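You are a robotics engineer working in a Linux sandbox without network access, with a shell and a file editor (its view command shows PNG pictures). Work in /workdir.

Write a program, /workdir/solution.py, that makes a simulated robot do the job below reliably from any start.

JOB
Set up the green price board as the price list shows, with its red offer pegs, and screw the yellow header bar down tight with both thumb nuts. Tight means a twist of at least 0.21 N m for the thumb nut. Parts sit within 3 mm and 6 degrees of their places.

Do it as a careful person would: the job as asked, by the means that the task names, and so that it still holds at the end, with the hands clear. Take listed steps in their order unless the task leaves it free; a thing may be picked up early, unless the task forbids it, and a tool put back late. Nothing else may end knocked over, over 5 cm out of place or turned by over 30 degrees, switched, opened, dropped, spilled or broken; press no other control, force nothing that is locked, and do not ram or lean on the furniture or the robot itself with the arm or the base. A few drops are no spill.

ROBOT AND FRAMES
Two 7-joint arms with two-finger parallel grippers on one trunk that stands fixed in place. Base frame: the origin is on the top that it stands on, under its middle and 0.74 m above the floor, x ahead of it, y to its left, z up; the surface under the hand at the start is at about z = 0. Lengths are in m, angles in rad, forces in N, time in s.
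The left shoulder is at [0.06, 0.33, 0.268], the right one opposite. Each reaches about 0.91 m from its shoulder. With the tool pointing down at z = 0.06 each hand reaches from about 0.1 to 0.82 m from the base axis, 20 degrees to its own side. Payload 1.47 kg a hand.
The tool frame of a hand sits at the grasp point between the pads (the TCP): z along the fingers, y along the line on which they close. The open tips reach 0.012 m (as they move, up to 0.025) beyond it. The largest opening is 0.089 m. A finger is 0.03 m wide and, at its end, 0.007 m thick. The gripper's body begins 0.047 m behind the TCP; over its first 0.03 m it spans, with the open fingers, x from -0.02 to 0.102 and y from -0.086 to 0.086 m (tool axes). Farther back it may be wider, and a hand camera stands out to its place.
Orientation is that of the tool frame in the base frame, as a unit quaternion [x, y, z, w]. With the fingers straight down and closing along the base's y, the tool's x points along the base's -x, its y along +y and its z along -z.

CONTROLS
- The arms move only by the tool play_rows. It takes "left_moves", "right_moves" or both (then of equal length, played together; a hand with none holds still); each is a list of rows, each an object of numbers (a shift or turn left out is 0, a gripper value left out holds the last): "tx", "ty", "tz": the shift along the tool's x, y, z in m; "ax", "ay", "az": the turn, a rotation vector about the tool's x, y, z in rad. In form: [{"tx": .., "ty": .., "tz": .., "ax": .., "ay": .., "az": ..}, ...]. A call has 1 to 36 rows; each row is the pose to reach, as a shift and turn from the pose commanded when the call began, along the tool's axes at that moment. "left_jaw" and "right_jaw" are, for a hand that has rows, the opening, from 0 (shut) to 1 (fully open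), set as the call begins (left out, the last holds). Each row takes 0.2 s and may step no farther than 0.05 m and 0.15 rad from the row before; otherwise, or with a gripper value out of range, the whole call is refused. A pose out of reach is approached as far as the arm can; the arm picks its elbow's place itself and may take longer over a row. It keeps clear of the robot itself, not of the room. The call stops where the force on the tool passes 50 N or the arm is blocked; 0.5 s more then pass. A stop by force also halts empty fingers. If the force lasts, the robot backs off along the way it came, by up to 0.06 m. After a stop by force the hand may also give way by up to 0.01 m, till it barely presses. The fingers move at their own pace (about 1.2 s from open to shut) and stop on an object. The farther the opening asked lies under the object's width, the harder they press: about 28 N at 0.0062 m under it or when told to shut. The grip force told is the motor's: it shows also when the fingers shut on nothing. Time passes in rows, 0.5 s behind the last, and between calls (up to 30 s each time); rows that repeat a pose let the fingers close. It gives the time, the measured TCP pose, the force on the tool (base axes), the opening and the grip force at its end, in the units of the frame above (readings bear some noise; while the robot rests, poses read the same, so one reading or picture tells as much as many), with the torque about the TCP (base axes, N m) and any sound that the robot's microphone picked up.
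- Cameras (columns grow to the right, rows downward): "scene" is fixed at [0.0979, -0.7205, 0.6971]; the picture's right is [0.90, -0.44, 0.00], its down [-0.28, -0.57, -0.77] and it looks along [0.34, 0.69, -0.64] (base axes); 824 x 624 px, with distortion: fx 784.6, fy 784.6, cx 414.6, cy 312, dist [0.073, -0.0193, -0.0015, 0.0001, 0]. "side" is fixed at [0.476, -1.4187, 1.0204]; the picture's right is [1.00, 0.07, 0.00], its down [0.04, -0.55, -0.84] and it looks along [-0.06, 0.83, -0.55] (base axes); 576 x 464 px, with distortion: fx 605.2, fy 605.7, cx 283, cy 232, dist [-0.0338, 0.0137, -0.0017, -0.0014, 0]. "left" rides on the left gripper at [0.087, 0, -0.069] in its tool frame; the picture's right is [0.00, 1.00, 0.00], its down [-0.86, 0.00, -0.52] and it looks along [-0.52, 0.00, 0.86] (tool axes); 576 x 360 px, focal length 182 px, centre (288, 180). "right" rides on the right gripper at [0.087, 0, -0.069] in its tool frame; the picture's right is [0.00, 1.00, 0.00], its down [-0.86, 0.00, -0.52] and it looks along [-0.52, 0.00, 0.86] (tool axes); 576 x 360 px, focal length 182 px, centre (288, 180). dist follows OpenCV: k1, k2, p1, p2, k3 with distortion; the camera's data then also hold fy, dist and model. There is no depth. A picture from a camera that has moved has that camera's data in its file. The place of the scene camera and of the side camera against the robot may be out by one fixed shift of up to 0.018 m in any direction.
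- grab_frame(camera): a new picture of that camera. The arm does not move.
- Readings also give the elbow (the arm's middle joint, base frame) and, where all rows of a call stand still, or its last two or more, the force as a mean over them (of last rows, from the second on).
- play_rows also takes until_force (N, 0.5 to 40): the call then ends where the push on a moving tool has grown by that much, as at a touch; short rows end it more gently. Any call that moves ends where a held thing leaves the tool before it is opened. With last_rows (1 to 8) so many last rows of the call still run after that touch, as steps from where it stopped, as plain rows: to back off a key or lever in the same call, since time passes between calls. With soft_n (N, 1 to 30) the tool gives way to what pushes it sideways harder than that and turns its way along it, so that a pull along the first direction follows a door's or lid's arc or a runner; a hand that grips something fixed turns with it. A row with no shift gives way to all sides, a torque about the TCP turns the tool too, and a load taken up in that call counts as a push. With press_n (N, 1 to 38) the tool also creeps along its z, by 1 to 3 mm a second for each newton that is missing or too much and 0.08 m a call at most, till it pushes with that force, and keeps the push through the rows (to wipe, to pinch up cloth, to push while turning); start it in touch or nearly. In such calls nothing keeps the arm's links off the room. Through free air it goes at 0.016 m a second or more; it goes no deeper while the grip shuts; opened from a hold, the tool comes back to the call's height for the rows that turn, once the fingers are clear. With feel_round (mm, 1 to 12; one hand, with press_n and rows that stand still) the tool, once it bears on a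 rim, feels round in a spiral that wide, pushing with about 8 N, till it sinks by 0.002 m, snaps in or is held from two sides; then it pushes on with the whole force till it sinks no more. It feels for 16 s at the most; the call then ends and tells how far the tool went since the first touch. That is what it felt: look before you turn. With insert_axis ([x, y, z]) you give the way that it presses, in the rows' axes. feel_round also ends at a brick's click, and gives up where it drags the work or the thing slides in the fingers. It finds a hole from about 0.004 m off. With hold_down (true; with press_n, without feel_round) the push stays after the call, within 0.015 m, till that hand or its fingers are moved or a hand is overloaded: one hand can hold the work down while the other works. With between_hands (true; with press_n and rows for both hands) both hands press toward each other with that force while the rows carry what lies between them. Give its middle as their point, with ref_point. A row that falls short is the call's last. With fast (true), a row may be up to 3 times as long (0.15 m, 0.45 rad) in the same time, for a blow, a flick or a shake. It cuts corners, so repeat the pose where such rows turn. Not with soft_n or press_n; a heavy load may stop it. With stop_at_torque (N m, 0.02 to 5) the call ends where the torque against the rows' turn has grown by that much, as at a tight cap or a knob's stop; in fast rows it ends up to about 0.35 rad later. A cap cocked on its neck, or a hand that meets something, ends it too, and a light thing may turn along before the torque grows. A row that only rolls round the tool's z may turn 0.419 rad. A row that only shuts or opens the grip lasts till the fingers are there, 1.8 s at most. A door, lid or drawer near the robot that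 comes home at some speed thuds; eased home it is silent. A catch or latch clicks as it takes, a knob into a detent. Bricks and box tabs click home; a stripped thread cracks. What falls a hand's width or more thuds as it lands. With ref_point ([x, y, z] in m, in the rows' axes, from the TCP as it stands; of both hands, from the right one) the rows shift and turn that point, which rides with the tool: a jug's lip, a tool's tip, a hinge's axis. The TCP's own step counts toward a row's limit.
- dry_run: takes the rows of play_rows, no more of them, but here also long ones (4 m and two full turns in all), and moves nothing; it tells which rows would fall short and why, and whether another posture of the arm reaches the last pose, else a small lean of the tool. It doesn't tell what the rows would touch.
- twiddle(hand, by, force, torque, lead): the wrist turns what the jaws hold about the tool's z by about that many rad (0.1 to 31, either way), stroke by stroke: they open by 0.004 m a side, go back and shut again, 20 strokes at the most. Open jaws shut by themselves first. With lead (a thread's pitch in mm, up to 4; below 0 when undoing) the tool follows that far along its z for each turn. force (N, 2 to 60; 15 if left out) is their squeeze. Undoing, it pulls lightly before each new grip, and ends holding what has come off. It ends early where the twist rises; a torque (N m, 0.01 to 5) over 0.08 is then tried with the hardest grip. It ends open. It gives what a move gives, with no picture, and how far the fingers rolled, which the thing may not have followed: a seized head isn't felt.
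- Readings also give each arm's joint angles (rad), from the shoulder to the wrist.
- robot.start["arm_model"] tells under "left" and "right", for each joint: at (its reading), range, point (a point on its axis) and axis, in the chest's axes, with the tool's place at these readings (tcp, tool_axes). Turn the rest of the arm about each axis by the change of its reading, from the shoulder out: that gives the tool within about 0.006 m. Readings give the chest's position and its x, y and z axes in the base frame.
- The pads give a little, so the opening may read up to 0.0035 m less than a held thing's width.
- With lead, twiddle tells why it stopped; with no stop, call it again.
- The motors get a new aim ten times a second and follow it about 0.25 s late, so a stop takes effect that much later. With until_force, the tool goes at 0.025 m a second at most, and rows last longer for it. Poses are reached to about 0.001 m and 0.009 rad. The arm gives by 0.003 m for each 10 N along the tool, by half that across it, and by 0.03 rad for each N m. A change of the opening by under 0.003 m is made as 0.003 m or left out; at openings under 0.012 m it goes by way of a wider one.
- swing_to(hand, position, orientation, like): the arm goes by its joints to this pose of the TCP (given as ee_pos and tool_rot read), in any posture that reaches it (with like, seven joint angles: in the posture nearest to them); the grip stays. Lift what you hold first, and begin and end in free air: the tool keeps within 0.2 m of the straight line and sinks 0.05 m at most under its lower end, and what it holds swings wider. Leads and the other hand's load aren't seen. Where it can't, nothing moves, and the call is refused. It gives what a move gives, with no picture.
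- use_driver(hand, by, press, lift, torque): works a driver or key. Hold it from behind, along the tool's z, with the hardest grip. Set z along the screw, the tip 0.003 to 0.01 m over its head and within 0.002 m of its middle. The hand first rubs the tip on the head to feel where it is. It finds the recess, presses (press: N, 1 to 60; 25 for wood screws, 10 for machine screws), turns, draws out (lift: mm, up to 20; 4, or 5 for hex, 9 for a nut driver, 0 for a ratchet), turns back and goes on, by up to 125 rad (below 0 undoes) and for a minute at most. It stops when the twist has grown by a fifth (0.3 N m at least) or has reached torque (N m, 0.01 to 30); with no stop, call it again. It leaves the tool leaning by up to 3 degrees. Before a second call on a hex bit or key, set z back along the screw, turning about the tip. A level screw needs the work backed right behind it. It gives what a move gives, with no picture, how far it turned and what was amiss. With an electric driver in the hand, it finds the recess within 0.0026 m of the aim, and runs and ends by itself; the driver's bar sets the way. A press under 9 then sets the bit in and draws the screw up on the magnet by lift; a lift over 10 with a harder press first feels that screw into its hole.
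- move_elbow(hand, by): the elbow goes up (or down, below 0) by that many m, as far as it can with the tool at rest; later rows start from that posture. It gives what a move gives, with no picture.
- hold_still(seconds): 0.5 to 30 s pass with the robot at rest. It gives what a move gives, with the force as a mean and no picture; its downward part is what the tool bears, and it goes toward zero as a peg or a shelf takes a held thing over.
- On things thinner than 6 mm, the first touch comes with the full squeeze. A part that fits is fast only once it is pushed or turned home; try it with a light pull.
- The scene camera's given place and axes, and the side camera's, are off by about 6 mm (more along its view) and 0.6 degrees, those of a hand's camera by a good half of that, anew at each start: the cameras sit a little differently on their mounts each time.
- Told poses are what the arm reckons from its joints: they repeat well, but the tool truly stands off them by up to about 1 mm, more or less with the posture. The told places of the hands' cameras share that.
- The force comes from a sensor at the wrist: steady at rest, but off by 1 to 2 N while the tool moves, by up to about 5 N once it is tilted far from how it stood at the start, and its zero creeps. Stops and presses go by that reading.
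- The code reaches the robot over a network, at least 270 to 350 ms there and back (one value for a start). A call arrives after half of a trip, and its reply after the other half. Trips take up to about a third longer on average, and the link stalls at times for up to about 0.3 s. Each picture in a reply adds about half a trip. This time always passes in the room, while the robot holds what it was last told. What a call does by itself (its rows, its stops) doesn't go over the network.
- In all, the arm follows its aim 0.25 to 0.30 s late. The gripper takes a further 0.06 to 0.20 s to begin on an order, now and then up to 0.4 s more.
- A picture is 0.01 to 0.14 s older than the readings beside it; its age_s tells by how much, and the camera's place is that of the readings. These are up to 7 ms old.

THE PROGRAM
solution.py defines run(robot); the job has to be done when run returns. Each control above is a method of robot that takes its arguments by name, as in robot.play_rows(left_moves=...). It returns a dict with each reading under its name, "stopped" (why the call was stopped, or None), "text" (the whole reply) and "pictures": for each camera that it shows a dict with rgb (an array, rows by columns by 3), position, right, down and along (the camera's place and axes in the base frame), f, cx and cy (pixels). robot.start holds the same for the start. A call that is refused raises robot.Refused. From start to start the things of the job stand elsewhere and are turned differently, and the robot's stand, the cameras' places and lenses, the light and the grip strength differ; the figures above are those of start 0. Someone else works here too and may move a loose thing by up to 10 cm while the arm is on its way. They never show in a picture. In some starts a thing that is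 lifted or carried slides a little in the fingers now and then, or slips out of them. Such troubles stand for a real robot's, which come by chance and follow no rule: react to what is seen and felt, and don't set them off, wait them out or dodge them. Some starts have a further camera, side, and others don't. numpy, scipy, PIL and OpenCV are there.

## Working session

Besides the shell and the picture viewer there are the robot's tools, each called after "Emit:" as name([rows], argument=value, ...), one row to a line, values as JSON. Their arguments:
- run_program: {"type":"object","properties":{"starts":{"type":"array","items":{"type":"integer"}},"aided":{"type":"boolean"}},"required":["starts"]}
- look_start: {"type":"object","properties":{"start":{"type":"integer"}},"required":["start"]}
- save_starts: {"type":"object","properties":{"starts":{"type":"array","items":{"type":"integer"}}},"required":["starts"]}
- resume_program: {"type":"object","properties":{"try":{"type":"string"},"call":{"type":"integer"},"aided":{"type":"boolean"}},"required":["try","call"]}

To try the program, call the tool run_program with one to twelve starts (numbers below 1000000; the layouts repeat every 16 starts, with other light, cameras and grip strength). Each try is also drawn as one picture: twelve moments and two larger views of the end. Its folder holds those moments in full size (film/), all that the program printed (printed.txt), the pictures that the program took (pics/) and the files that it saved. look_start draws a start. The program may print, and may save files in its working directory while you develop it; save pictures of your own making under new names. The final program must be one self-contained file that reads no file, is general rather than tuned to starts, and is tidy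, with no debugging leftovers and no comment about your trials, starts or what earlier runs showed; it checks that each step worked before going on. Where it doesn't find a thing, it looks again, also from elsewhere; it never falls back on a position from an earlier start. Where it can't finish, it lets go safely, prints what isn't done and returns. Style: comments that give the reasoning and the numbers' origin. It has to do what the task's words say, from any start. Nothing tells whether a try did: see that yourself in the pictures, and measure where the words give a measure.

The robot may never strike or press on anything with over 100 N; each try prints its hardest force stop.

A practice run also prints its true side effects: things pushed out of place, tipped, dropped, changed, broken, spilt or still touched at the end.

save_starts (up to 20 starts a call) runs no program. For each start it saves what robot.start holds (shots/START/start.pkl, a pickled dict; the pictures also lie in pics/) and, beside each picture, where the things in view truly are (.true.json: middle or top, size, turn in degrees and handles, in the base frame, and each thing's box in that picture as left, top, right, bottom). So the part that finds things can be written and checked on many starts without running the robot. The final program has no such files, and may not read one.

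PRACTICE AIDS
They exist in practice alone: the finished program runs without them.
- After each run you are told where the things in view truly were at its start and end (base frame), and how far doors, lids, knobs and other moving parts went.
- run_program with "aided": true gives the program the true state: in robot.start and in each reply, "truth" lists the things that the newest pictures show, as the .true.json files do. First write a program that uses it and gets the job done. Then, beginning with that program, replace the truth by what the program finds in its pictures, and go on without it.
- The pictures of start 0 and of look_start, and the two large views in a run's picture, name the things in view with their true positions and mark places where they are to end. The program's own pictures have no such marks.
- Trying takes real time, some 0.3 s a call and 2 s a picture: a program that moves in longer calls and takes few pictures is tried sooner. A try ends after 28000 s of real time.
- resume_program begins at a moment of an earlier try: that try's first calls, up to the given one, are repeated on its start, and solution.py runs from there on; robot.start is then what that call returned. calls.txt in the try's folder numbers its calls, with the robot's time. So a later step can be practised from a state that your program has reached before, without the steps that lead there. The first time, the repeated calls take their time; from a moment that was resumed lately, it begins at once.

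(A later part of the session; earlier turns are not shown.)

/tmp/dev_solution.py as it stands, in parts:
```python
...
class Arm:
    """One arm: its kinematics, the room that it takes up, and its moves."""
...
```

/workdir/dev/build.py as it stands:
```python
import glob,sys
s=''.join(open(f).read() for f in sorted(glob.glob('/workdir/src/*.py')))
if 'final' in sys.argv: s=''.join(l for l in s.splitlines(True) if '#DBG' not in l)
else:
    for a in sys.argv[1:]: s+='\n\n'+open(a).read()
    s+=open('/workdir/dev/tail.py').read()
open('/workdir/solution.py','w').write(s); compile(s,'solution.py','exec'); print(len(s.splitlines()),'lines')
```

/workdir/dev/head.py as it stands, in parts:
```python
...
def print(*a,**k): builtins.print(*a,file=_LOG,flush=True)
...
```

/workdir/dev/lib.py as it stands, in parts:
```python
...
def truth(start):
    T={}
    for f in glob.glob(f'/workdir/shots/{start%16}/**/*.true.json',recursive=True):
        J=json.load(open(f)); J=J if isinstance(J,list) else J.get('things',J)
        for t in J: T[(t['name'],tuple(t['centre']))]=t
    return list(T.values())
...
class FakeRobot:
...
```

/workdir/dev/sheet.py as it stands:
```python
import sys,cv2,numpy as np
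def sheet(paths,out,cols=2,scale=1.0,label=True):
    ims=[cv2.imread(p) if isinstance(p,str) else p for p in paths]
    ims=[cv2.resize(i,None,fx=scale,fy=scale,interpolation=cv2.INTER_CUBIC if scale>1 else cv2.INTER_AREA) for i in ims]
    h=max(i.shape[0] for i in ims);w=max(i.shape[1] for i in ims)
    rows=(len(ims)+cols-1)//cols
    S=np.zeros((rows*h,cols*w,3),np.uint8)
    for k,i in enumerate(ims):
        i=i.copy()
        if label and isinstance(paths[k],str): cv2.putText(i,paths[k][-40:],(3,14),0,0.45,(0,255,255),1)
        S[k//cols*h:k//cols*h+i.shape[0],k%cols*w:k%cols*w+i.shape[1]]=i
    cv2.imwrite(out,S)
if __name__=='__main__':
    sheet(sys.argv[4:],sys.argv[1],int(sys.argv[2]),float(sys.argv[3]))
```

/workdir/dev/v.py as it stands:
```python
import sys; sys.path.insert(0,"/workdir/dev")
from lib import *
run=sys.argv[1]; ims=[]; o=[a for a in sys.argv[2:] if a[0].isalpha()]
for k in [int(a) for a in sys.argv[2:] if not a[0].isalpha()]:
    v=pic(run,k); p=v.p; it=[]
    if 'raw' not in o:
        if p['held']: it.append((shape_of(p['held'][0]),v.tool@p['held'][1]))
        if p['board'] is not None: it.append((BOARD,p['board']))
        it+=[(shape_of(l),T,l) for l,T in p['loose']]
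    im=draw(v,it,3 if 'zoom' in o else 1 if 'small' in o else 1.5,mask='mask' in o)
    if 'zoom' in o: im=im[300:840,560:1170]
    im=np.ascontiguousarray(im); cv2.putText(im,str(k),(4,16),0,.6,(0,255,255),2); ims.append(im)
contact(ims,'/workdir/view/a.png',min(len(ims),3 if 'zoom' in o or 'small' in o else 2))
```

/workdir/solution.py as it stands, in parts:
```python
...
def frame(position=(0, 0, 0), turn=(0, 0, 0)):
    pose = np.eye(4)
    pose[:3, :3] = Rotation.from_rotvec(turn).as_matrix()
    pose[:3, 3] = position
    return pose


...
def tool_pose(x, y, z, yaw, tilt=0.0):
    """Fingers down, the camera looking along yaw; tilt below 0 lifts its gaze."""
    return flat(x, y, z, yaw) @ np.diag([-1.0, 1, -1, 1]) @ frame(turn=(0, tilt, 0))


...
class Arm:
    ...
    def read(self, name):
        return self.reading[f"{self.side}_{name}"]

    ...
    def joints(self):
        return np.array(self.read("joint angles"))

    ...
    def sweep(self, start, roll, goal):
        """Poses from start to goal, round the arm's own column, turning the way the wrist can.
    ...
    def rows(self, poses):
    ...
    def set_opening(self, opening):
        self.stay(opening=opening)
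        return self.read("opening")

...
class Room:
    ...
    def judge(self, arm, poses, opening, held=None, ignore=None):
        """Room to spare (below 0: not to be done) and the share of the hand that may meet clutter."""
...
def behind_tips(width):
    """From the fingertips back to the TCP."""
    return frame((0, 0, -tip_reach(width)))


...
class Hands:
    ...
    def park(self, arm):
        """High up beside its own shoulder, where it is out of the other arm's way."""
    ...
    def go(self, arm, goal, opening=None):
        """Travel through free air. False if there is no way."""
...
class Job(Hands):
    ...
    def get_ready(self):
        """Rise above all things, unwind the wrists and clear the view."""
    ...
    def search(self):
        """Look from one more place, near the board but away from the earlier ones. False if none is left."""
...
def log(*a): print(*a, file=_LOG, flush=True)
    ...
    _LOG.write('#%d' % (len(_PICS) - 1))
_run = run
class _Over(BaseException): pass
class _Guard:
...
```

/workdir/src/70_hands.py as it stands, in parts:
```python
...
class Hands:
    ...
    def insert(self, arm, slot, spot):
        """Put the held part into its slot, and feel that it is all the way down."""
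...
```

```bash
cd /workdir && for s in 57 59; do echo == $s; grep -v "^  check\|^  press\|^  stroke\|^  in hand\|^  board\|^  grip\|close look True" runs/029_start$s/log.txt | cut -c1-260 | head -70; done
```

```text
== 57
#0#1#2#3#4#5#6#7#8#9#10#11calibrate right 6 [286.5, 129.5, 0.0, -79.6] 0.95 [0.6 0.3 0.1] [-3.5 -6.   4.6]
#12#13#14#15#16#17calibrate left 6 [285.5, 129.9, 0.0, -79.4] 0.97 [ 0.1  2.4 -2.3] [-5.3  6.4  5.9]
list p120ps175d349p [530.2, 119.4, 0.8, -89.9] ['0', '1', '1', '2', '3', '4', '5', '6', '7', '8', '9', 'bar', 'drink mix', 'nut', 'nut', 'peg', 'peg', 'softener'] []
plan 4 left [412.1, 304.1, 0.0, -83.0] grip [0.0, 0.0, 35.0, 180.0] -1.00 to [19.0, -82.0, 11.0, -0.0] 2.1 t 166.0 
#19  board [-0.0, 0.1, 0.0, 0.0] 0.90 483
plan 5 left [488.9, 387.2, 0.0, -53.9] grip [0.0, 0.0, 35.0, 180.0] -1.00 to [50.0, -30.0, 11.0, -0.0] 2.3 t 228.4 
  crowded 2 16
  crowded 1 15
#21  board [0.1, -0.3, -0.0, -0.1] 1.00 339
plan 1 left [320.1, 278.0, 0.0, -84.4] grip [0.0, 0.0, 35.0, 180.0] -1.00 to [-12.0, -30.0, 11.0, -0.0] 2.4 t 264.7 
#23  board [0.4, -0.2, -0.0, -0.0] 1.00 391
plan 3 left [350.7, 426.4, -0.0, -86.5] grip [0.0, 0.0, 35.0, 180.0] -1.00 to [-12.0, -82.0, 11.0, -0.0] 2.7 t 291.3 
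#25  board [-0.6, 0.4, -0.0, 0.1] 1.00 367
plan 0 left [479.8, 292.6, -0.0, -84.8] grip [0.0, 0.0, 35.0, 180.0] -1.00 to [50.0, 22.0, 11.0, -0.0] 4.0 t 324.6 
  crowded 2 12
  crowded 2 9
#27  board [0.4, 0.6, 0.0, 0.0] 1.00 305
plan drink mix right [217.8, -47.8, 0.0, -88.6] grip [0.0, 0.0, 35.0, -0.0] -1.00 to [-62.0, -82.0, 11.0, -0.0] 8.8 t 126.2 
  crowded 1 7
#29  board [-0.0, -0.1, 0.0, -0.3] 0.99 312
plan softener right [379.2, -62.9, -0.0, -84.7] grip [0.0, 0.0, 35.0, -0.0] -1.00 to [-62.0, -30.0, 11.0, -0.0] 8.0 t 407.0 
  crowded 2 10
#31  board [0.1, -0.1, 0.0, -0.0] 0.97 233
plan 1 right [481.7, 220.8, 0.0, -95.4] grip [0.0, 0.0, 35.0, -0.0] -1.00 to [-12.0, 22.0, 11.0, -0.0] 14.7 t 437.2 
  crowded 2 8
  crowded 1 6
#33  board [-0.1, 0.2, 0.0, 0.0] 0.99 228
  stopped stopped in row 2 (right hand): it sank and bears again, or is held from two sides; the commanded pose is now the measured one
  feel [-0.7, -0.2, 0.2, 0.2] [-0.2 -0.  -1. ]
plan 7 right [254.2, 288.4, -0.0, -127.8] grip [0.0, 5.4, 33.2, -90.0] -0.97 to [332.0, -10.0, 0.0, -0.0] 2.0 t 470.8 SHIFT 1.0>1.0
  set down [0.1, 0.4, 0.2, -0.0]
plan 7 right [332.0, -10.0, 0.0, -0.0] grip [0.0, 0.0, 35.0, 180.0] -1.00 to [19.0, -30.0, 11.0, -0.0] 2.4 t 511.6 
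TROUBLE Trouble the fingers did not close on the 7 [330.8, -10.3, 99.9, 179.5]
#36#37#38#39#40hunt 7 [332.2  -9.6   0. ] 5 0.85 [332.2, -9.4, 0.0, -0.6] [-0.  0.  1.]
plan pine right [323.2, -68.1, 0.0, -81.7] grip [0.0, 0.0, 35.0, -0.0] -1.00 to [-62.0, 22.0, 11.0, -0.0] 1.7 t 561.2 
#42  board [0.0, -0.1, 0.0, 0.1] 0.93 189
plan 7 right [332.1, -9.4, 0.0, 0.4] grip [0.0, 0.0, 35.0, -0.0] -1.00 to [19.0, -30.0, 11.0, -0.0] 2.8 t 607.4 
#44  board [-0.4, 0.1, 0.0, -0.1] 0.93 147
  feel [-0.1, 0.9, 0.3, 0.1] [ -3.2   0.3 -10.8]
plan 2 left [193.3, 417.4, -0.0, -104.3] grip [-5.4, 0.0, 33.1, -0.0] -0.97 to [332.0, -10.0, 0.0, 135.0] 2.5 t 367.3 SHIFT 1.0>1.0
  set down [-0.1, 0.4, -0.1, -0.0]
plan 2 left [332.0, -10.0, 0.0, 135.0] grip [0.0, 0.0, 35.0, -0.0] -1.00 to [19.0, 22.0, 11.0, -0.0] 2.8 t 701.3 
#47  board [0.1, -0.7, 0.0, 0.2] 1.00 159
plan 9 left [169.7, 282.4, 0.0, -111.7] grip [0.0, 7.0, 33.1, -90.0] -0.87 to [332.0, -10.0, 0.0, -135.0] 3.3 t 731.0 SHIFT 1.0>1.0
  set down [0.2, -0.7, -0.0, 0.0]
plan 9 left [332.0, -10.0, 0.0, -135.0] grip [0.0, 0.0, 35.0, 180.0] -1.00 to [50.0, -82.0, 11.0, -0.0] 2.0 t 760.5 
#50  board [-0.0, 0.6, 0.0, 0.0] 1.00 241
#51#52#53#54#55#56  board [-0.1, -0.2, -0.0, 0.1] 0.94 1376
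plan peg left [376.8, -167.3, 0.0, 0.0] grip [0.0, 0.0, 34.6, 120.0] -1.00 to [83.0, 22.0, 11.0, 60.0] 1.7 t 822.3 
#58  board [-0.3, -0.1, 0.0, -0.0] 1.00 194
plan peg left [452.9, 125.3, -0.0, 0.0] grip [0.0, 0.0, 34.6, 180.0] -1.00 to [83.0, -82.0, 11.0, -0.0] 3.0 t 856.5 
  crowded 5 10
  crowded 1 10
#60  board [0.2, 0.4, -0.0, -0.1] 0.99 199
#61#62#63#64#65#66  board [0.2, -0.4, 0.0, 0.1] 0.90 1214
TROUBLE Trouble the bar cannot be taken as it seems to lie [331.0, 52.9, 169.5, 30.3]
#67#68#69hunt bar [501.   68.9   0. ] 3 0.80 [501.0, 68.5, 0.0, 90.5] [0. 0. 1.]
TROUBLE Trouble the bar cannot be taken as it seems to lie [456.5, -9.5, 129.2, -30.0]
#70#71#72hunt bar [500.6  69.    0. ] 3 0.89 [501.6, 68.2, 0.0, 90.6] [0. 0. 1.]
TROUBLE Trouble the bar cannot be taken as it seems to lie [455.4, -9.6, 129.5, -29.9]
#73#74#75hunt bar [501.7  67.2   0. ] 3 0.94 [501.3, 67.8, 0.0, 90.5] [0. 0. 1.]
TROUBLE Trouble the bar cannot be taken as it seems to lie [457.0, -10.8, 129.4, -30.0]
#76#77#78hunt bar [501.5  66.7   0. ] 3 0.74 [502.0, 64.9, 0.0, 92.0] [0. 0. 1.]
TROUBLE Trouble the bar cannot be taken as it seems to lie [456.5, -10.8, 129.9, -29.9]
#79#80#81hunt bar [501.9  67.5   0. ] 3 0.90 [501.3, 68.1, 0.0, 90.7] [0. 0. 1.]
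TROUBLE Trouble the bar cannot be taken as it seems to lie [456.4, -10.9, 130.0, -29.9]
#82#83#84hunt bar [501.8  67.7   0. ] 3 0.97 [501.5, 68.1, 0.0, 90.8] [0. 0. 1.]
TROUBLE Trouble the bar cannot be taken as it seems to lie [456.5, -9.7, 130.2, -30.1]
#85#86#87hunt bar [501.7  67.6   0. ] 3 0.98 [501.3, 68.2, 0.0, 90.7] [0. 0. 1.]
TROUBLE Trouble the bar cannot be taken as it seems to lie [456.7, -10.6, 129.4, -30.2]
== 59
#0#1#2#3#4#5#6#7#8#9#10calibrate right 5 [314.5, 119.9, -0.0, 79.6] 0.96 [-2.2 -1.9  2.4] [-3.9  5.4 -3.6]
#11  crowded 1 8
#12#13#14#15calibrate left 5 [314.5, 120.1, -0.0, 79.4] 0.95 [-0.1  2.4 -3. ] [ 3.3 -0.2 -4.7]
list p120ps175d349p [466.4, 153.3, 0.9, -89.5] ['0', '1', '1', '2', '3', '4', '5', '6', '7', '8', '9', 'bar', 'drink mix', 'nut', 'nut', 'peg', 'peg', 'pine', 'softener'] []
plan pine left [271.5, -76.0, -0.0, -101.6] grip [0.0, 0.0, 35.0, -0.0] -1.00 to [-62.0, 22.0, 11.0, -0.0] 2.5 t 151.5 
#16  confirm pine 0.39 129 [271.5, -76.0, -0.0, -101.6]
  close look False [0.0, 0.0, 0.0, -0.0]
#17#18#19#20#21#22hunt pine [271.5 -76.    0. ] 6 0.88 [331.5, -30.7, 0.0, -102.5] [-0.  0.  1.]
plan pine left [331.8, -31.0, 0.0, -102.8] grip [0.0, 0.0, 35.0, -0.0] -1.00 to [-62.0, 22.0, 11.0, -0.0] 2.1 t 230.4 
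#24  board [-0.4, -0.3, 0.0, -0.1] 0.95 391
plan 5 left [395.3, 340.0, -0.0, -104.9] grip [0.0, 0.0, 35.0, 180.0] -1.00 to [50.0, -30.0, 11.0, -0.0] 3.9 t 288.4 
#26  board [0.3, 0.4, 0.0, 0.1] 0.98 388
plan 1 left [335.4, 349.1, 0.0, -96.7] grip [0.0, 0.0, 35.0, -0.0] -1.00 to [-12.0, 22.0, 11.0, -0.0] 9.8 t 328.8 
  crowded 10 23
#28  board [-0.8, -0.3, 0.0, -0.1] 0.97 393
plan 1 left [302.5, 276.7, 0.0, -100.9] grip [0.0, 0.0, 35.0, -0.0] -1.00 to [-12.0, -30.0, 11.0, -0.0] 6.7 t 365.6 
#30  board [0.3, 0.3, 0.0, 0.1] 0.97 327
plan 4 left [354.5, 286.7, 0.0, -85.0] grip [0.0, 0.0, 35.0, 180.0] -1.00 to [19.0, -82.0, 11.0, -0.0] 6.8 t 404.7 
  crowded 18 23
#32  board [0.7, 0.5, 0.0, -0.1] 0.91 341
plan 0 left [406.8, 289.0, 0.0, -96.6] grip [0.0, 0.0, 35.0, 180.0] -1.00 to [50.0, 22.0, 11.0, -0.0] 9.5 t 441.1 
  crowded 16 26
  crowded 12 22
#34  board [0.1, -0.5, 0.0, 0.1] 0.95 319
plan softener left [351.8, -99.4, -0.0, -94.8] grip [0.0, 0.0, 35.0, -0.0] -1.00 to [-62.0, -30.0, 11.0, -0.0] 11.4 t 487.6 
  crowded 1 26
#36  board [-0.8, -0.2, -0.0, 0.0] 0.99 257
plan drink mix left [185.2, -64.1, 0.0, -112.0] grip [0.0, 0.0, 35.0, -0.0] -1.00 to [-62.0, -82.0, 11.0, -0.0] 8.8 t 522.2 
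  crowded 8 22
#38  board [-0.1, -0.1, -0.0, 0.0] 0.99 194
plan 3 left [231.6, 414.3, -0.0, -127.4] grip [0.0, 5.4, 33.2, -90.0] -0.97 to [332.0, -34.0, 0.0, -135.0] 1.6 t 560.6 SHIFT 1.0>1.0
  set down [-1.3, 0.7, -2.6, 0.1]
plan 3 left [332.0, -34.0, 0.0, -135.0] grip [0.0, 0.0, 35.0, -0.0] -1.00 to [-12.0, -82.0, 11.0, -0.0] 3.5 t 609.7 
  crowded 17 19
#41  board [0.4, 0.3, 0.0, -0.1] 0.97 160
plan 9 left [246.7, 268.6, -0.0, -98.6] grip [5.4, -0.0, 33.1, 180.0] -0.97 to [332.0, -34.0, 0.0, -45.0] 1.7 t 643.1 SHIFT 1.0>1.0
  set down [-0.3, -0.3, 0.3, -0.2]
plan 9 left [332.0, -34.0, 0.0, -45.0] grip [0.0, 0.0, 35.0, 180.0] -1.00 to [50.0, -82.0, 11.0, -0.0] 3.5 t 683.0 
  crowded 13 16
#44  board [0.6, 0.2, 0.0, -0.0] 0.96 255
plan 2 left [151.7, 367.5, 0.0, -109.1] grip [-10.4, 0.0, 31.0, -0.0] -0.87 to [332.0, -34.0, 0.0, 135.0] 3.1 t 715.0 SHIFT 1.0>1.0
  crowded 3 14
  dry run left hand would fall short: row 2, 3, 4 (row 2: the arm would meet the robot's body; short by 0.012 m and 0.0 rad; no clear posture reaches the last pose from here)
TROUBLE Trouble the fingers do not fit round the 2 [162.3, 396.6, 95.6, -109.2]
plan 7 left [180.7, 284.8, -0.0, -81.4] grip [10.4, -0.0, 31.0, 180.0] -0.87 to [332.0, -34.0, 0.0, -45.0] 4.2 t 740.4 SHIFT 1.0>1.0
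  set down [0.6, 0.4, -0.1, 0.1]
plan 7 left [332.0, -34.0, 0.0, -45.0] grip [0.0, 0.0, 35.0, 180.0] -1.00 to [19.0, -30.0, 11.0, -0.0] 2.0 t 780.8 
#48  board [-0.4, -0.4, 0.0, -0.0] 0.86 229
  SLID
plan 2 left [153.0, 367.2, 0.0, -109.1] grip [0.0, 10.5, 31.1, -90.0] -0.87 to [332.0, -34.0, 0.0, -135.0] 3.2 t 809.8 SHIFT 1.0>1.0
  dry run left hand would fall short: row 2, 3, 4 (row 2: the arm would meet the robot's body; short by 0.006 m and 0.0 rad; no clear posture reaches the last pose from here)
TROUBLE Trouble the fingers do not fit round the 2 [182.7, 357.9, 96.7, 160.9]
plan 2 left [153.0, 367.2, 0.0, -109.1] grip [-11.9, 0.0, 30.5, -0.0] -0.71 to [332.0, -34.0, 0.0, 135.0] 5.3 t 828.5 SHIFT 1.0>1.0
  dry run left hand would fall short: row 3, 4 (row 3: the arm would meet the robot's body; short by 0.017 m and 0.0 rad; no clear posture reaches the last pose from here)
TROUBLE Trouble the fingers do not fit round the 2 [166.7, 404.6, 96.0, -109.1]
plan 2 right [153.0, 366.7, 0.0, -110.3] grip [0.0, 12.0, 30.6, 90.0] -0.71 to [332.0, -34.0, 0.0, 135.0] 5.9 t 112.8 SHIFT 1.0>1.0
  dry run right hand would fall short: row 18, 19, 20 (row 18: the arm would meet the other arm; short by 0.003 m and 0.0 rad; another posture of the arm reaches the last pose)
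  dry run right hand would fall short: row 18, 19, 20 (row 18: the arm would meet the other arm; short by 0.003 m and 0.0 rad; another posture of the arm reaches the last pose)
  crowded 11 51
  dry run right hand would fall short: row 3, 4 (row 3: the arm would meet the robot's body; short by 0.014 m and 0.0 rad; no clear posture reaches the last pose from here)
TROUBLE Trouble the fingers do not fit round the 2 [189.8, 352.7, 95.6, -20.1]
  crowded 11 50
plan 2 right [152.9, 367.7, -0.0, -108.2] grip [0.0, 14.1, 30.4, 90.0] -0.50 to [332.0, -34.0, 0.0, 135.0] 7.6 t 916.8 SHIFT 1.0>1.0
  dry run right hand would fall short: row 18, 19, 20 (row 18: the arm would meet the other arm; short by 0.082 m and 0.663 rad; another posture of the arm reaches the last pose)
  dry run right hand would fall short: row 18, 19, 20 (row 18: the arm would meet the other arm; short by 0.082 m and 0.663 rad; another posture of the arm reaches the last pose)
  dry run right hand would fall short: row 18, 19, 20 (row 18: the arm would meet the other arm; short by 0.004 m and 0.017 rad; another posture of the arm reaches the last pose)
  dry run right hand would fall short: row 18, 19, 20 (row 18: the arm would meet the other arm; short by 0.004 m and 0.017 rad; another posture of the arm reaches the last pose)
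  crowded 11 50
  dry run right hand would fall short: row 3, 4 (row 3: the arm would meet the robot's body; short by 0.006 m and 0.0 rad; no clear posture reaches the last pose from here)
TROUBLE Trouble the fingers do not fit round the 2 [199.0, 352.1, 95.2, -17.9]
```

```bash
cd /workdir && grep -A3 "^plan 2\|^TROUBLE" runs/029_start59/log.txt | grep "^plan 2\|body" | cut -c1-200; echo; for r in 026_start27 017_start3 004_start11; do grep -A2 "^plan 2 " runs/$r/log.txt 2>/dev/null| cut -c1-200; done; echo; grep -h "^list\|^plan bar" runs/026_start25/log.txt runs/029_start57/log.txt | cut -c1-200; python - <<'E'
import sys; sys.path.insert(0,'/workdir/dev')
from lib import *
for s in range(16):
    T=truth(s); R=FakeRobot(s)
    print(s, 'base',np.round(Arm(R,'left').base*1000),np.round(Arm(R,'right').base*1000),[(t['name'][:10],np.round(np.array(t['centre'])*1000)[:2].tolist(),t['yaw']) for t in T if 'bar' in t['name'] or 'two' in t['name']])
E
```

```text
plan 2 left [151.7, 367.5, 0.0, -109.1] grip [-10.4, 0.0, 31.0, -0.0] -0.87 to [332.0, -34.0, 0.0, 135.0] 3.1 t 715.0 SHIFT 1.0>1.0
  dry run left hand would fall short: row 2, 3, 4 (row 2: the arm would meet the robot's body; short by 0.012 m and 0.0 rad; no clear posture reaches the last pose from here)
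plan 2 left [153.0, 367.2, 0.0, -109.1] grip [0.0, 10.5, 31.1, -90.0] -0.87 to [332.0, -34.0, 0.0, -135.0] 3.2 t 809.8 SHIFT 1.0>1.0
  dry run left hand would fall short: row 2, 3, 4 (row 2: the arm would meet the robot's body; short by 0.006 m and 0.0 rad; no clear posture reaches the last pose from here)
plan 2 left [153.0, 367.2, 0.0, -109.1] grip [-11.9, 0.0, 30.5, -0.0] -0.71 to [332.0, -34.0, 0.0, 135.0] 5.3 t 828.5 SHIFT 1.0>1.0
  dry run left hand would fall short: row 3, 4 (row 3: the arm would meet the robot's body; short by 0.017 m and 0.0 rad; no clear posture reaches the last pose from here)
plan 2 right [153.0, 366.7, 0.0, -110.3] grip [0.0, 12.0, 30.6, 90.0] -0.71 to [332.0, -34.0, 0.0, 135.0] 5.9 t 112.8 SHIFT 1.0>1.0
plan 2 right [152.9, 367.7, -0.0, -108.2] grip [0.0, 14.1, 30.4, 90.0] -0.50 to [332.0, -34.0, 0.0, 135.0] 7.6 t 916.8 SHIFT 1.0>1.0
plan 2 left [152.8, 367.4, -0.0, -108.2] grip [-10.4, 0.0, 31.0, -0.0] -0.87 to [332.0, -34.0, 0.0, 135.0] 10.2 t 850.8 SHIFT 1.0>1.0
  dry run left hand would fall short: row 2, 3, 4 (row 2: the arm would meet the robot's body; short by 0.011 m and 0.0 rad; no clear posture reaches the last pose from here)
plan 2 left [152.4, 367.1, -0.0, -109.2] grip [0.0, 10.5, 31.1, -90.0] -0.87 to [332.0, -34.0, 0.0, -135.0] 10.2 t 1005.2 SHIFT 1.0>1.0
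  dry run left hand would fall short: row 2, 3, 4 (row 2: the arm would meet the robot's body; short by 0.01 m and 0.0 rad; no clear posture reaches the last pose from here)
plan 2 left [152.4, 367.1, -0.0, -109.2] grip [-11.9, 0.0, 30.5, -0.0] -0.71 to [332.0, -34.0, 0.0, 135.0] 11.3 t 1029.0 SHIFT 1.0>1.0
  dry run left hand would fall short: row 3, 4 (row 3: the arm would meet the robot's body; short by 0.017 m and 0.0 rad; no clear posture reaches the last pose from here)
plan 2 right [152.8, 367.0, 0.0, -109.8] grip [0.0, 12.0, 30.6, 90.0] -0.71 to [332.0, -34.0, 0.0, 135.0] 11.9 t 984.6 SHIFT 1.0>1.0
plan 2 right [152.9, 367.7, -0.0, -108.6] grip [0.0, 14.1, 30.4, 90.0] -0.50 to [332.0, -34.0, 0.0, 135.0] 13.6 t 1111.3 SHIFT 1.0>1.0
plan 2 left [152.9, 367.7, -0.0, -108.7] grip [-10.4, 0.0, 31.0, -0.0] -0.87 to [332.0, -34.0, 0.0, 135.0] 16.2 t 1047.2 SHIFT 1.0>1.0
  dry run left hand would fall short: row 2, 3, 4 (row 2: the arm would meet the robot's body; short by 0.012 m and 0.0 rad; no clear posture reaches the last pose from here)
plan 2 left [152.9, 367.1, 0.0, -109.4] grip [0.0, 10.5, 31.1, -90.0] -0.87 to [332.0, -34.0, 0.0, -135.0] 16.2 t 1198.9 SHIFT 1.0>1.0
  dry run left hand would fall short: row 2, 3, 4 (row 2: the arm would meet the robot's body; short by 0.007 m and 0.0 rad; no clear posture reaches the last pose from here)
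plan 2 left [152.5, 367.8, 0.0, -109.2] grip [-11.9, 0.0, 30.5, -0.0] -0.71 to [332.0, -34.0, 0.0, 135.0] 17.3 t 1224.1 SHIFT 1.0>1.0
  dry run left hand would fall short: row 3, 4 (row 3: the arm would meet the robot's body; short by 0.02 m and 0.0 rad; no clear posture reaches the last pose from here)
plan 2 right [152.5, 366.6, 0.0, -109.3] grip [0.0, 12.0, 30.6, 90.0] -0.71 to [332.0, -34.0, 0.0, 135.0] 17.9 t 1178.5 SHIFT 1.0>1.0
plan 2 right [152.6, 367.6, 0.0, -108.3] grip [0.0, 14.1, 30.4, 90.0] -0.50 to [332.0, -34.0, 0.0, 135.0] 19.5 t 1306.7 SHIFT 1.0>1.0
plan 2 left [153.2, 367.5, 0.0, -109.0] grip [-10.4, 0.0, 31.0, -0.0] -0.87 to [332.0, -34.0, 0.0, 135.0] 22.2 t 1242.4 SHIFT 1.0>1.0
  dry run left hand would fall short: row 2, 3, 4 (row 2: the arm would meet the robot's body; short by 0.011 m and 0.0 rad; no clear posture reaches the last pose from here)


list ['pine', '1', '2', '0', 'peg', 'softener', '1', '7', '5', 'drink mix', '3', '4', '9', 'peg'] [528.9, 119.5, 0.6, -90.2] ['0', '1', '1', '2', '3', '4', '5', '6', '7', '8', '8', '9', 'bar', 'drink 
list p120ps175d349p [530.2, 119.4, 0.8, -89.9] ['0', '1', '1', '2', '3', '4', '5', '6', '7', '8', '9', 'bar', 'drink mix', 'nut', 'nut', 'peg', 'peg', 'softener'] []
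0 base [ 60. 330.] [  60. -330.] [('number two', [274.0, 319.0], -67.0), ('header bar', [473.0, -203.0], -97.0)]
1 base [ 60. 330.] [  60. -330.] [('number two', [190.0, 441.0], -57.0), ('header bar', [529.0, -145.0], -20.0)]
2 base [ 60. 330.] [  60. -330.] [('number two', [162.0, 218.0], -99.0), ('header bar', [616.0, -277.0], -8.0)]
3 base [ 60. 330.] [  60. -330.] [('number two', [123.0, 233.0], -47.0), ('header bar', [484.0, -199.0], -90.0)]
4 base [ 60. 330.] [  60. -330.] [('number two', [204.0, 331.0], -103.0), ('header bar', [434.0, -248.0], -94.0)]
5 base [ 60. 330.] [  60. -330.] [('number two', [250.0, 336.0], -123.0), ('header bar', [337.0, -240.0], -179.0)]
6 base [ 60. 330.] [  60. -330.] [('number two', [168.0, 255.0], -75.0), ('header bar', [537.0, -279.0], -156.0)]
7 base [ 60. 330.] [  60. -330.] [('number two', [146.0, 184.0], -87.0), ('header bar', [536.0, -402.0], 11.0)]
8 base [ 60. 330.] [  60. -330.] [('number two', [314.0, 354.0], -58.0), ('header bar', [432.0, -242.0], -84.0)]
9 base [ 60. 330.] [  60. -330.] [('number two', [194.0, 417.0], -104.0), ('header bar', [501.0, 68.0], 91.0)]
10 base [ 60. 330.] [  60. -330.] [('number two', [190.0, 118.0], -116.0), ('header bar', [241.0, -401.0], -163.0)]
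11 base [ 60. 330.] [  60. -330.] [('number two', [153.0, 368.0], -109.0), ('header bar', [549.0, -181.0], -176.0)]
12 base [ 60. 330.] [  60. -330.] [('number two', [185.0, 219.0], -94.0), ('header bar', [600.0, -295.0], -177.0)]
13 base [ 60. 330.] [  60. -330.] [('number two', [167.0, 332.0], -103.0), ('header bar', [486.0, -65.0], -90.0)]
14 base [ 60. 330.] [  60. -330.] [('number two', [255.0, 347.0], -53.0), ('header bar', [475.0, -247.0], -99.0)]
15 base [ 60. 330.] [  60. -330.] [('number two', [180.0, 215.0], -93.0), ('header bar', [484.0, -242.0], -92.0)]
```

```bash
cd /workdir && python dev/v.py 029_start57 67 68 69 59
```

```text
(no output)
```

View /workdir/view/a.png

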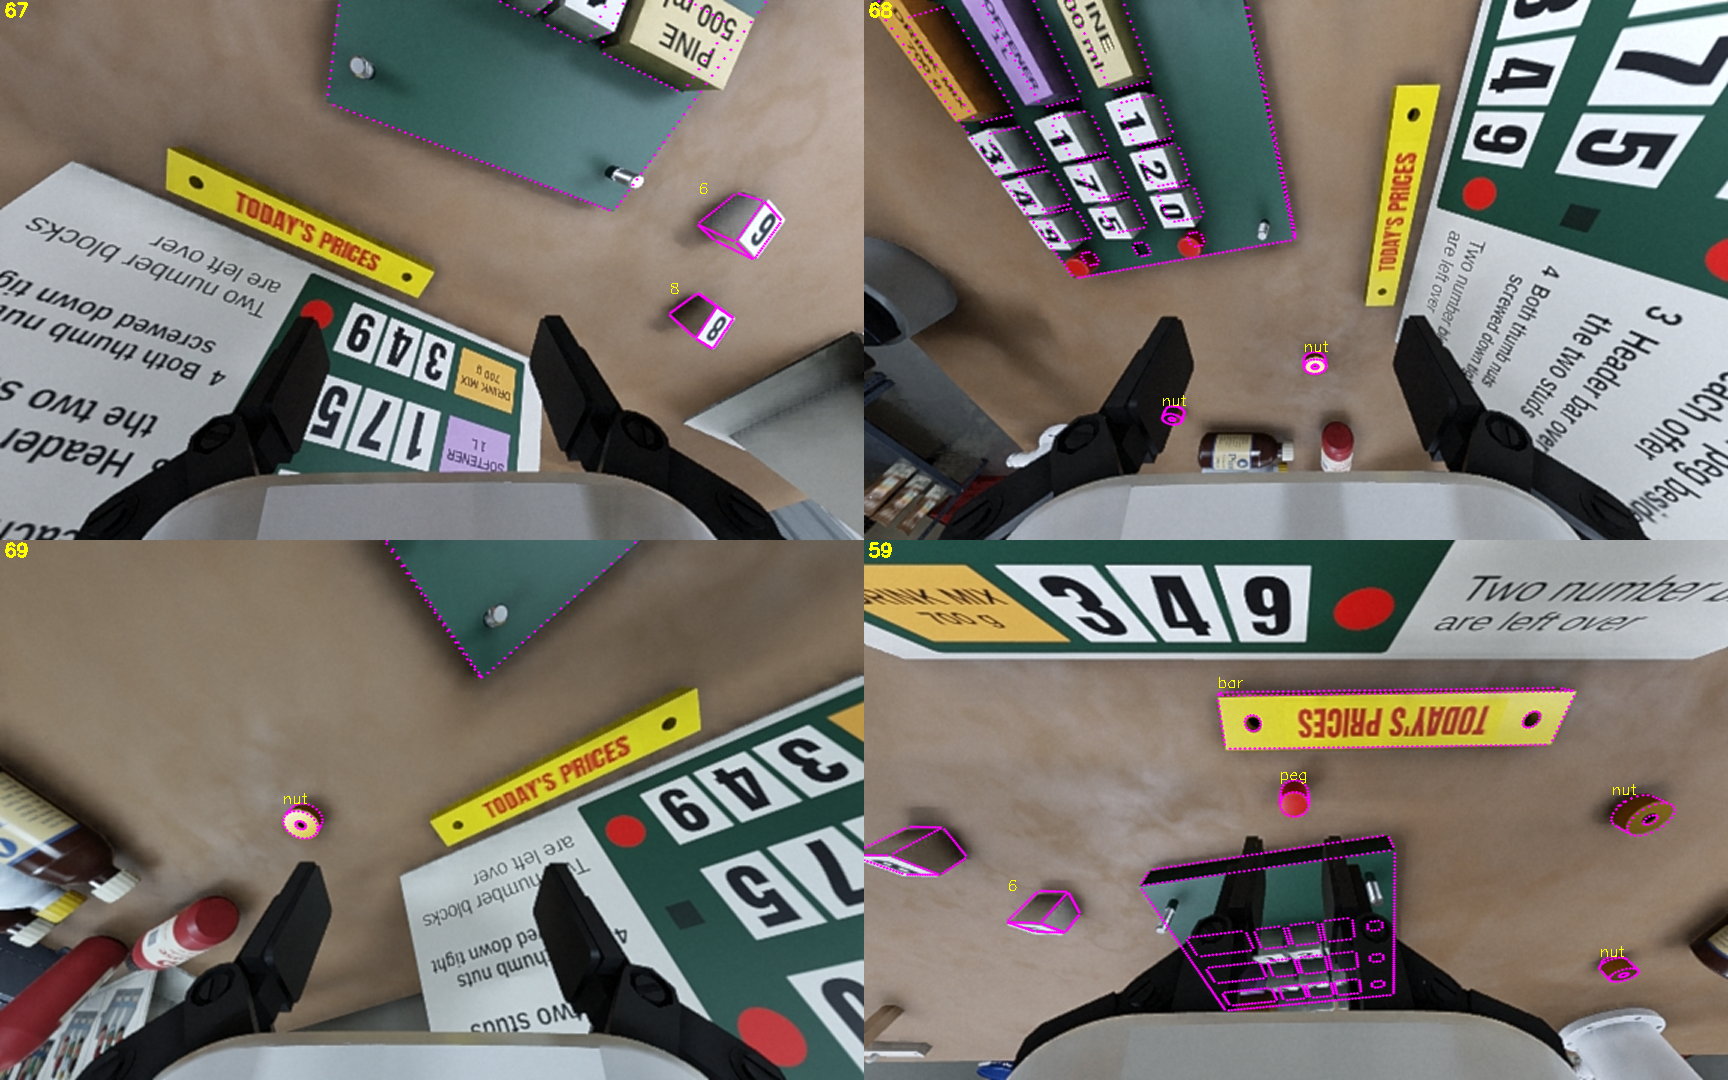

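```bash
cd /workdir && cat > exp/probe_body.py <<'E'
import re
def _run(robot):
    J = Job(robot); J.get_ready(); L, R = J.arms
    def ask(arm, poses):
        t = robot.dry_run(**{f"{arm.side}_moves": arm.rows(np.array(poses))})["text"]
        m = re.search(r"row (\d+): (.*?); short by ([\d.]+) m and ([\d.]+) rad", t)
        return (int(m[1]), m[2], float(m[3]), float(m[4])) if m else None
    def series(arm, tag):
        for bearing in (22,):
          for z in (0.012, 0.04, 0.08):
            for tilt, camyaw, side in ((0,180,0),(30,180,0),(45,180,0),(60,180,0),(75,180,0),(45,0,0),(60,0,0),(0,90,30),(0,90,45),(0,90,60)):
                b = np.radians(bearing)
                def P(r, h):
                    x, y = L.base + r * np.array([np.cos(b), np.sin(b)])
                    sgn = -1 if camyaw == 180 else 1
                    T = tool_pose(x, y, h, b + np.radians(camyaw), sgn * np.radians(tilt)) @ frame(turn=(np.radians(side), 0, 0))
                    if T[:2, 2] @ (np.cos(b), np.sin(b)) > 0.01: T = tool_pose(x, y, h, b + np.radians(camyaw), -sgn * np.radians(tilt)) @ frame(turn=(-np.radians(side), 0, 0))
                    return T @ behind_tips(arm.read('opening'))
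                way = arm.sweep(arm.aim, arm.joints()[6], P(0.24, 0.15)); way = way[np.linspace(0, len(way)-1, 6).round().astype(int)]
                rs = np.arange(0.22, 0.035, -0.01)
                a = ask(arm, list(way) + [P(r, z) for r in rs])
                mine = next((r for r in np.arange(0.22, 0.035, -0.002) if J.room.judge(arm, P(r, z)[None], arm.read('opening'))[0] < 0), None)
                log(tag, bearing, 'z', z, 'tilt', tilt, 'cam', camyaw, 'side', side, '->', a and (round(rs[a[0]-7]*1000 + a[2]*1000) if a[0] > 6 else 'early', a[1][-22:], a[3]), 'mine', mine and round(mine*1000))
    L.set_opening(0.038); J.go(L, tool_pose(0.3, 0.33, 0.25, np.pi)); series(L, 'L38')
    L.set_opening(0.089); series(L, 'L89')
    J.park(L); R.set_opening(0.038); J.go(R, tool_pose(0.33, 0.0, 0.3, np.pi)); series(R, 'R38')
E
python dev/build.py exp/probe_body.py; python - <<'E'
s=open('/workdir/solution.py').read()
s=s.replace("_run = run\n","")
open('/workdir/solution.py','w').write(s)
E
```

```text
2136 lines
```

Emit:
run_program(starts=[11])

```text
start 11: the program ran to its end; ended at 101 s after 110 calls; force stops 0; side effects: none; picture: runs/030_start11/film.png
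truly, at the start (base frame, m): price board middle [0.314, 0.12, 0.023], turned 79.0 degrees; pine name block middle [0.271, -0.075, 0.016], turned -102.0 degrees; number one block middle [0.336, 0.349, 0.016], turned -97.0 degrees; number two block middle [0.153, 0.368, 0.016], turned -109.0 degrees; number zero block middle [0.406, 0.288, 0.016], turned -96.0 degrees; offer peg middle [0.11, -0.189, 0.012], turned -165.0 degrees; softener name block middle [0.352, -0.098, 0.016], turned -95.0 degrees; number one block middle [0.303, 0.277, 0.016], turned -101.0 degrees; number seven block middle [0.181, 0.285, 0.016], turned -82.0 degrees; number five block middle [0.395, 0.34, 0.016], turned -105.0 degrees; drink mix name block middle [0.187, -0.064, 0.016], turned -112.0 degrees; number three block middle [0.232, 0.413, 0.016], turned -128.0 degrees; number four block middle [0.354, 0.287, 0.016], turned -86.0 degrees; number nine block middle [0.247, 0.269, 0.016], turned -99.0 degrees; offer peg middle [0.497, -0.109, 0.012], turned 136.0 degrees; header bar middle [0.549, -0.181, 0.006], turned -176.0 degrees
truly, at the end (base frame, m): price board middle [0.314, 0.12, 0.023], turned 79.0 degrees; pine name block middle [0.271, -0.075, 0.016], turned -102.0 degrees; number one block middle [0.336, 0.349, 0.016], turned -97.0 degrees; number two block middle [0.153, 0.368, 0.016], turned -109.0 degrees; number zero block middle [0.406, 0.288, 0.016], turned -96.0 degrees; offer peg middle [0.11, -0.189, 0.012], turned -165.0 degrees; softener name block middle [0.352, -0.098, 0.016], turned -95.0 degrees; number one block middle [0.303, 0.277, 0.016], turned -101.0 degrees; number seven block middle [0.181, 0.285, 0.016], turned -82.0 degrees; number five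 block middle [0.395, 0.34, 0.016], turned -105.0 degrees; drink mix name block middle [0.187, -0.064, 0.016], turned -112.0 degrees; number three block middle [0.232, 0.413, 0.016], turned -128.0 degrees; number four block middle [0.354, 0.287, 0.016], turned -86.0 degrees; number nine block middle [0.247, 0.269, 0.016], turned -99.0 degrees; offer peg middle [0.497, -0.109, 0.012], turned 136.0 degrees; header bar middle [0.549, -0.181, 0.006], turned -176.0 degrees
```

```bash
cd /workdir && cat runs/030_start11/log.txt | cut -c1-150
```

```text
L38 22 z 0.012 tilt 0 cam 180 side 0 -> (172, '(1 is at the shoulder)', 0.017) mine 214
L38 22 z 0.012 tilt 30 cam 180 side 0 -> (86, " meet the robot's body", 0.0) mine 68
L38 22 z 0.012 tilt 45 cam 180 side 0 -> (81, " meet the robot's body", 0.0) mine 58
L38 22 z 0.012 tilt 60 cam 180 side 0 -> (75, " meet the robot's body", 0.0) mine 220
L38 22 z 0.012 tilt 75 cam 180 side 0 -> (64, " meet the robot's body", 0.0) mine 220
L38 22 z 0.012 tilt 45 cam 0 side 0 -> (82, " meet the robot's body", 0.0) mine 220
L38 22 z 0.012 tilt 60 cam 0 side 0 -> (76, " meet the robot's body", 0.0) mine 220
L38 22 z 0.012 tilt 0 cam 90 side 30 -> (108, " meet the robot's body", 0.0) mine 220
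L38 22 z 0.012 tilt 0 cam 90 side 45 -> (101, " meet the robot's body", 0.0) mine 220
L38 22 z 0.012 tilt 0 cam 90 side 60 -> (96, " meet the robot's body", 0.0) mine 220
L38 22 z 0.04 tilt 0 cam 180 side 0 -> (162, '(1 is at the shoulder)', 0.0) mine 208
L38 22 z 0.04 tilt 30 cam 180 side 0 -> (95, " meet the robot's body", 0.0) mine 62
L38 22 z 0.04 tilt 45 cam 180 side 0 -> (93, " meet the robot's body", 0.0) mine 58
L38 22 z 0.04 tilt 60 cam 180 side 0 -> (90, " meet the robot's body", 0.0) mine 220
L38 22 z 0.04 tilt 75 cam 180 side 0 -> (86, " meet the robot's body", 0.0) mine 220
L38 22 z 0.04 tilt 45 cam 0 side 0 -> (93, " meet the robot's body", 0.0) mine 220
L38 22 z 0.04 tilt 60 cam 0 side 0 -> (90, " meet the robot's body", 0.0) mine 220
L38 22 z 0.04 tilt 0 cam 90 side 30 -> (108, " meet the robot's body", 0.0) mine 82
L38 22 z 0.04 tilt 0 cam 90 side 45 -> (101, " meet the robot's body", 0.0) mine 70
L38 22 z 0.04 tilt 0 cam 90 side 60 -> (96, " meet the robot's body", 0.0) mine 64
L38 22 z 0.08 tilt 0 cam 180 side 0 -> (136, '(1 is at the shoulder)', 0.0) mine 188
L38 22 z 0.08 tilt 30 cam 180 side 0 -> (95, " meet the robot's body", 0.0) mine 60
L38 22 z 0.08 tilt 45 cam 180 side 0 -> (91, " meet the robot's body", 0.0) mine 58
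L38 22 z 0.08 tilt 60 cam 180 side 0 -> (87, " meet the robot's body", 0.0) mine 54
L38 22 z 0.08 tilt 75 cam 180 side 0 -> (85, " meet the robot's body", 0.0) mine 52
L38 22 z 0.08 tilt 45 cam 0 side 0 -> (91, " meet the robot's body", 0.0) mine 220
L38 22 z 0.08 tilt 60 cam 0 side 0 -> (87, " meet the robot's body", 0.0) mine 220
L38 22 z 0.08 tilt 0 cam 90 side 30 -> (102, " meet the robot's body", 0.0) mine 82
L38 22 z 0.08 tilt 0 cam 90 side 45 -> (91, " meet the robot's body", 0.0) mine 70
L38 22 z 0.08 tilt 0 cam 90 side 60 -> (86, " meet the robot's body", 0.0) mine 64
L89 22 z 0.012 tilt 0 cam 180 side 0 -> (180, '(1 is at the shoulder)', 0.0) mine 214
L89 22 z 0.012 tilt 30 cam 180 side 0 -> (76, " meet the robot's body", 0.0) mine 76
L89 22 z 0.012 tilt 45 cam 180 side 0 -> (71, " meet the robot's body", 0.0) mine 220
L89 22 z 0.012 tilt 60 cam 180 side 0 -> (65, " meet the robot's body", 0.0) mine 220
L89 22 z 0.012 tilt 75 cam 180 side 0 -> (52, " meet the robot's body", 0.0) mine 220
L89 22 z 0.012 tilt 45 cam 0 side 0 -> (88, " meet the robot's body", 0.0) mine 220
L89 22 z 0.012 tilt 60 cam 0 side 0 -> (65, " meet the robot's body", 0.0) mine 220
L89 22 z 0.012 tilt 0 cam 90 side 30 -> (130, " meet the robot's body", 0.0) mine 220
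L89 22 z 0.012 tilt 0 cam 90 side 45 -> (119, " meet the robot's body", 0.0) mine 220
L89 22 z 0.012 tilt 0 cam 90 side 60 -> (109, " meet the robot's body", 0.0) mine 220
L89 22 z 0.04 tilt 0 cam 180 side 0 -> (175, '(1 is at the shoulder)', 0.0) mine 212
L89 22 z 0.04 tilt 30 cam 180 side 0 -> (84, " meet the robot's body", 0.0) mine 70
L89 22 z 0.04 tilt 45 cam 180 side 0 -> (81, " meet the robot's body", 0.0) mine 36
L89 22 z 0.04 tilt 60 cam 180 side 0 -> (79, " meet the robot's body", 0.0) mine 220
L89 22 z 0.04 tilt 75 cam 180 side 0 -> (75, " meet the robot's body", 0.0) mine 220
L89 22 z 0.04 tilt 45 cam 0 side 0 -> (88, " meet the robot's body", 0.0) mine 220
L89 22 z 0.04 tilt 60 cam 0 side 0 -> (79, " meet the robot's body", 0.0) mine 220
L89 22 z 0.04 tilt 0 cam 90 side 30 -> (130, " meet the robot's body", 0.0) mine 104
L89 22 z 0.04 tilt 0 cam 90 side 45 -> (119, " meet the robot's body", 0.0) mine 88
L89 22 z 0.04 tilt 0 cam 90 side 60 -> (109, " meet the robot's body", 0.0) mine 220
L89 22 z 0.08 tilt 0 cam 180 side 0 -> (146, '(1 is at the shoulder)', 0.0) mine 196
L89 22 z 0.08 tilt 30 cam 180 side 0 -> (84, " meet the robot's body", 0.0) mine 54
L89 22 z 0.08 tilt 45 cam 180 side 0 -> (80, " meet the robot's body", 0.0) mine 36
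L89 22 z 0.08 tilt 60 cam 180 side 0 -> (76, " meet the robot's body", 0.0) mine None
L89 22 z 0.08 tilt 75 cam 180 side 0 -> (72, " meet the robot's body", 0.0) mine 220
L89 22 z 0.08 tilt 45 cam 0 side 0 -> (80, " meet the robot's body", 0.0) mine 220
L89 22 z 0.08 tilt 60 cam 0 side 0 -> (76, " meet the robot's body", 0.0) mine 220
L89 22 z 0.08 tilt 0 cam 90 side 30 -> (120, " meet the robot's body", 0.0) mine 104
L89 22 z 0.08 tilt 0 cam 90 side 45 -> (110, " meet the robot's body", 0.0) mine 88
L89 22 z 0.08 tilt 0 cam 90 side 60 -> (99, " meet the robot's body", 0.0) mine 76
R38 22 z 0.012 tilt 0 cam 180 side 0 -> ('early', 'the arm is stretched', 0.0) mine 220
R38 22 z 0.012 tilt 30 cam 180 side 0 -> ('early', 'the arm is stretched', 0.0) mine 220
R38 22 z 0.012 tilt 45 cam 180 side 0 -> ('early', 'the arm is stretched', 0.052) mine 220
R38 22 z 0.012 tilt 60 cam 180 side 0 -> ('early', 'the arm is stretched', 0.122) mine 220
R38 22 z 0.012 tilt 75 cam 180 side 0 -> ('early', 'the arm is stretched', 0.035) mine 220
R38 22 z 0.012 tilt 45 cam 0 side 0 -> ('early', 'the arm is stretched', 0.175) mine 220
R38 22 z 0.012 tilt 60 cam 0 side 0 -> ('early', 'the arm is stretched', 0.244) mine 220
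R38 22 z 0.012 tilt 0 cam 90 side 30 -> ('early', 'the arm is stretched', 0.105) mine 220
R38 22 z 0.012 tilt 0 cam 90 side 45 -> ('early', 'the arm is stretched', 0.017) mine 220
R38 22 z 0.012 tilt 0 cam 90 side 60 -> ('early', 'the arm is stretched', 0.052) mine 220
R38 22 z 0.04 tilt 0 cam 180 side 0 -> ('early', 'the arm is stretched', 0.0) mine 220
R38 22 z 0.04 tilt 30 cam 180 side 0 -> ('early', 'the arm is stretched', 0.0) mine 220
R38 22 z 0.04 tilt 45 cam 180 side 0 -> ('early', 'the arm is stretched', 0.052) mine 220
R38 22 z 0.04 tilt 60 cam 180 side 0 -> ('early', 'the arm is stretched', 0.122) mine 220
R38 22 z 0.04 tilt 75 cam 180 side 0 -> ('early', 'the arm is stretched', 0.035) mine 220
R38 22 z 0.04 tilt 45 cam 0 side 0 -> ('early', 'the arm is stretched', 0.175) mine 220
R38 22 z 0.04 tilt 60 cam 0 side 0 -> ('early', 'the arm is stretched', 0.244) mine 220
R38 22 z 0.04 tilt 0 cam 90 side 30 -> ('early', 'the arm is stretched', 0.105) mine 220
R38 22 z 0.04 tilt 0 cam 90 side 45 -> ('early', 'the arm is stretched', 0.017) mine 220
R38 22 z 0.04 tilt 0 cam 90 side 60 -> ('early', 'the arm is stretched', 0.052) mine 220
R38 22 z 0.08 tilt 0 cam 180 side 0 -> ('early', 'the arm is stretched', 0.0) mine 220
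R38 22 z 0.08 tilt 30 cam 180 side 0 -> ('early', 'the arm is stretched', 0.0) mine 220
R38 22 z 0.08 tilt 45 cam 180 side 0 -> ('early', 'the arm is stretched', 0.052) mine 220
R38 22 z 0.08 tilt 60 cam 180 side 0 -> ('early', 'the arm is stretched', 0.122) mine 220
R38 22 z 0.08 tilt 75 cam 180 side 0 -> ('early', 'the arm is stretched', 0.035) mine 220
R38 22 z 0.08 tilt 45 cam 0 side 0 -> ('early', 'the arm is stretched', 0.175) mine 220
R38 22 z 0.08 tilt 60 cam 0 side 0 -> ('early', 'the arm is stretched', 0.244) mine 220
R38 22 z 0.08 tilt 0 cam 90 side 30 -> ('early', 'the arm is stretched', 0.105) mine 220
R38 22 z 0.08 tilt 0 cam 90 side 45 -> ('early', 'the arm is stretched', 0.017) mine 220
R38 22 z 0.08 tilt 0 cam 90 side 60 -> ('early', 'the arm is stretched', 0.052) mine 220
real 115 cpu 21
```

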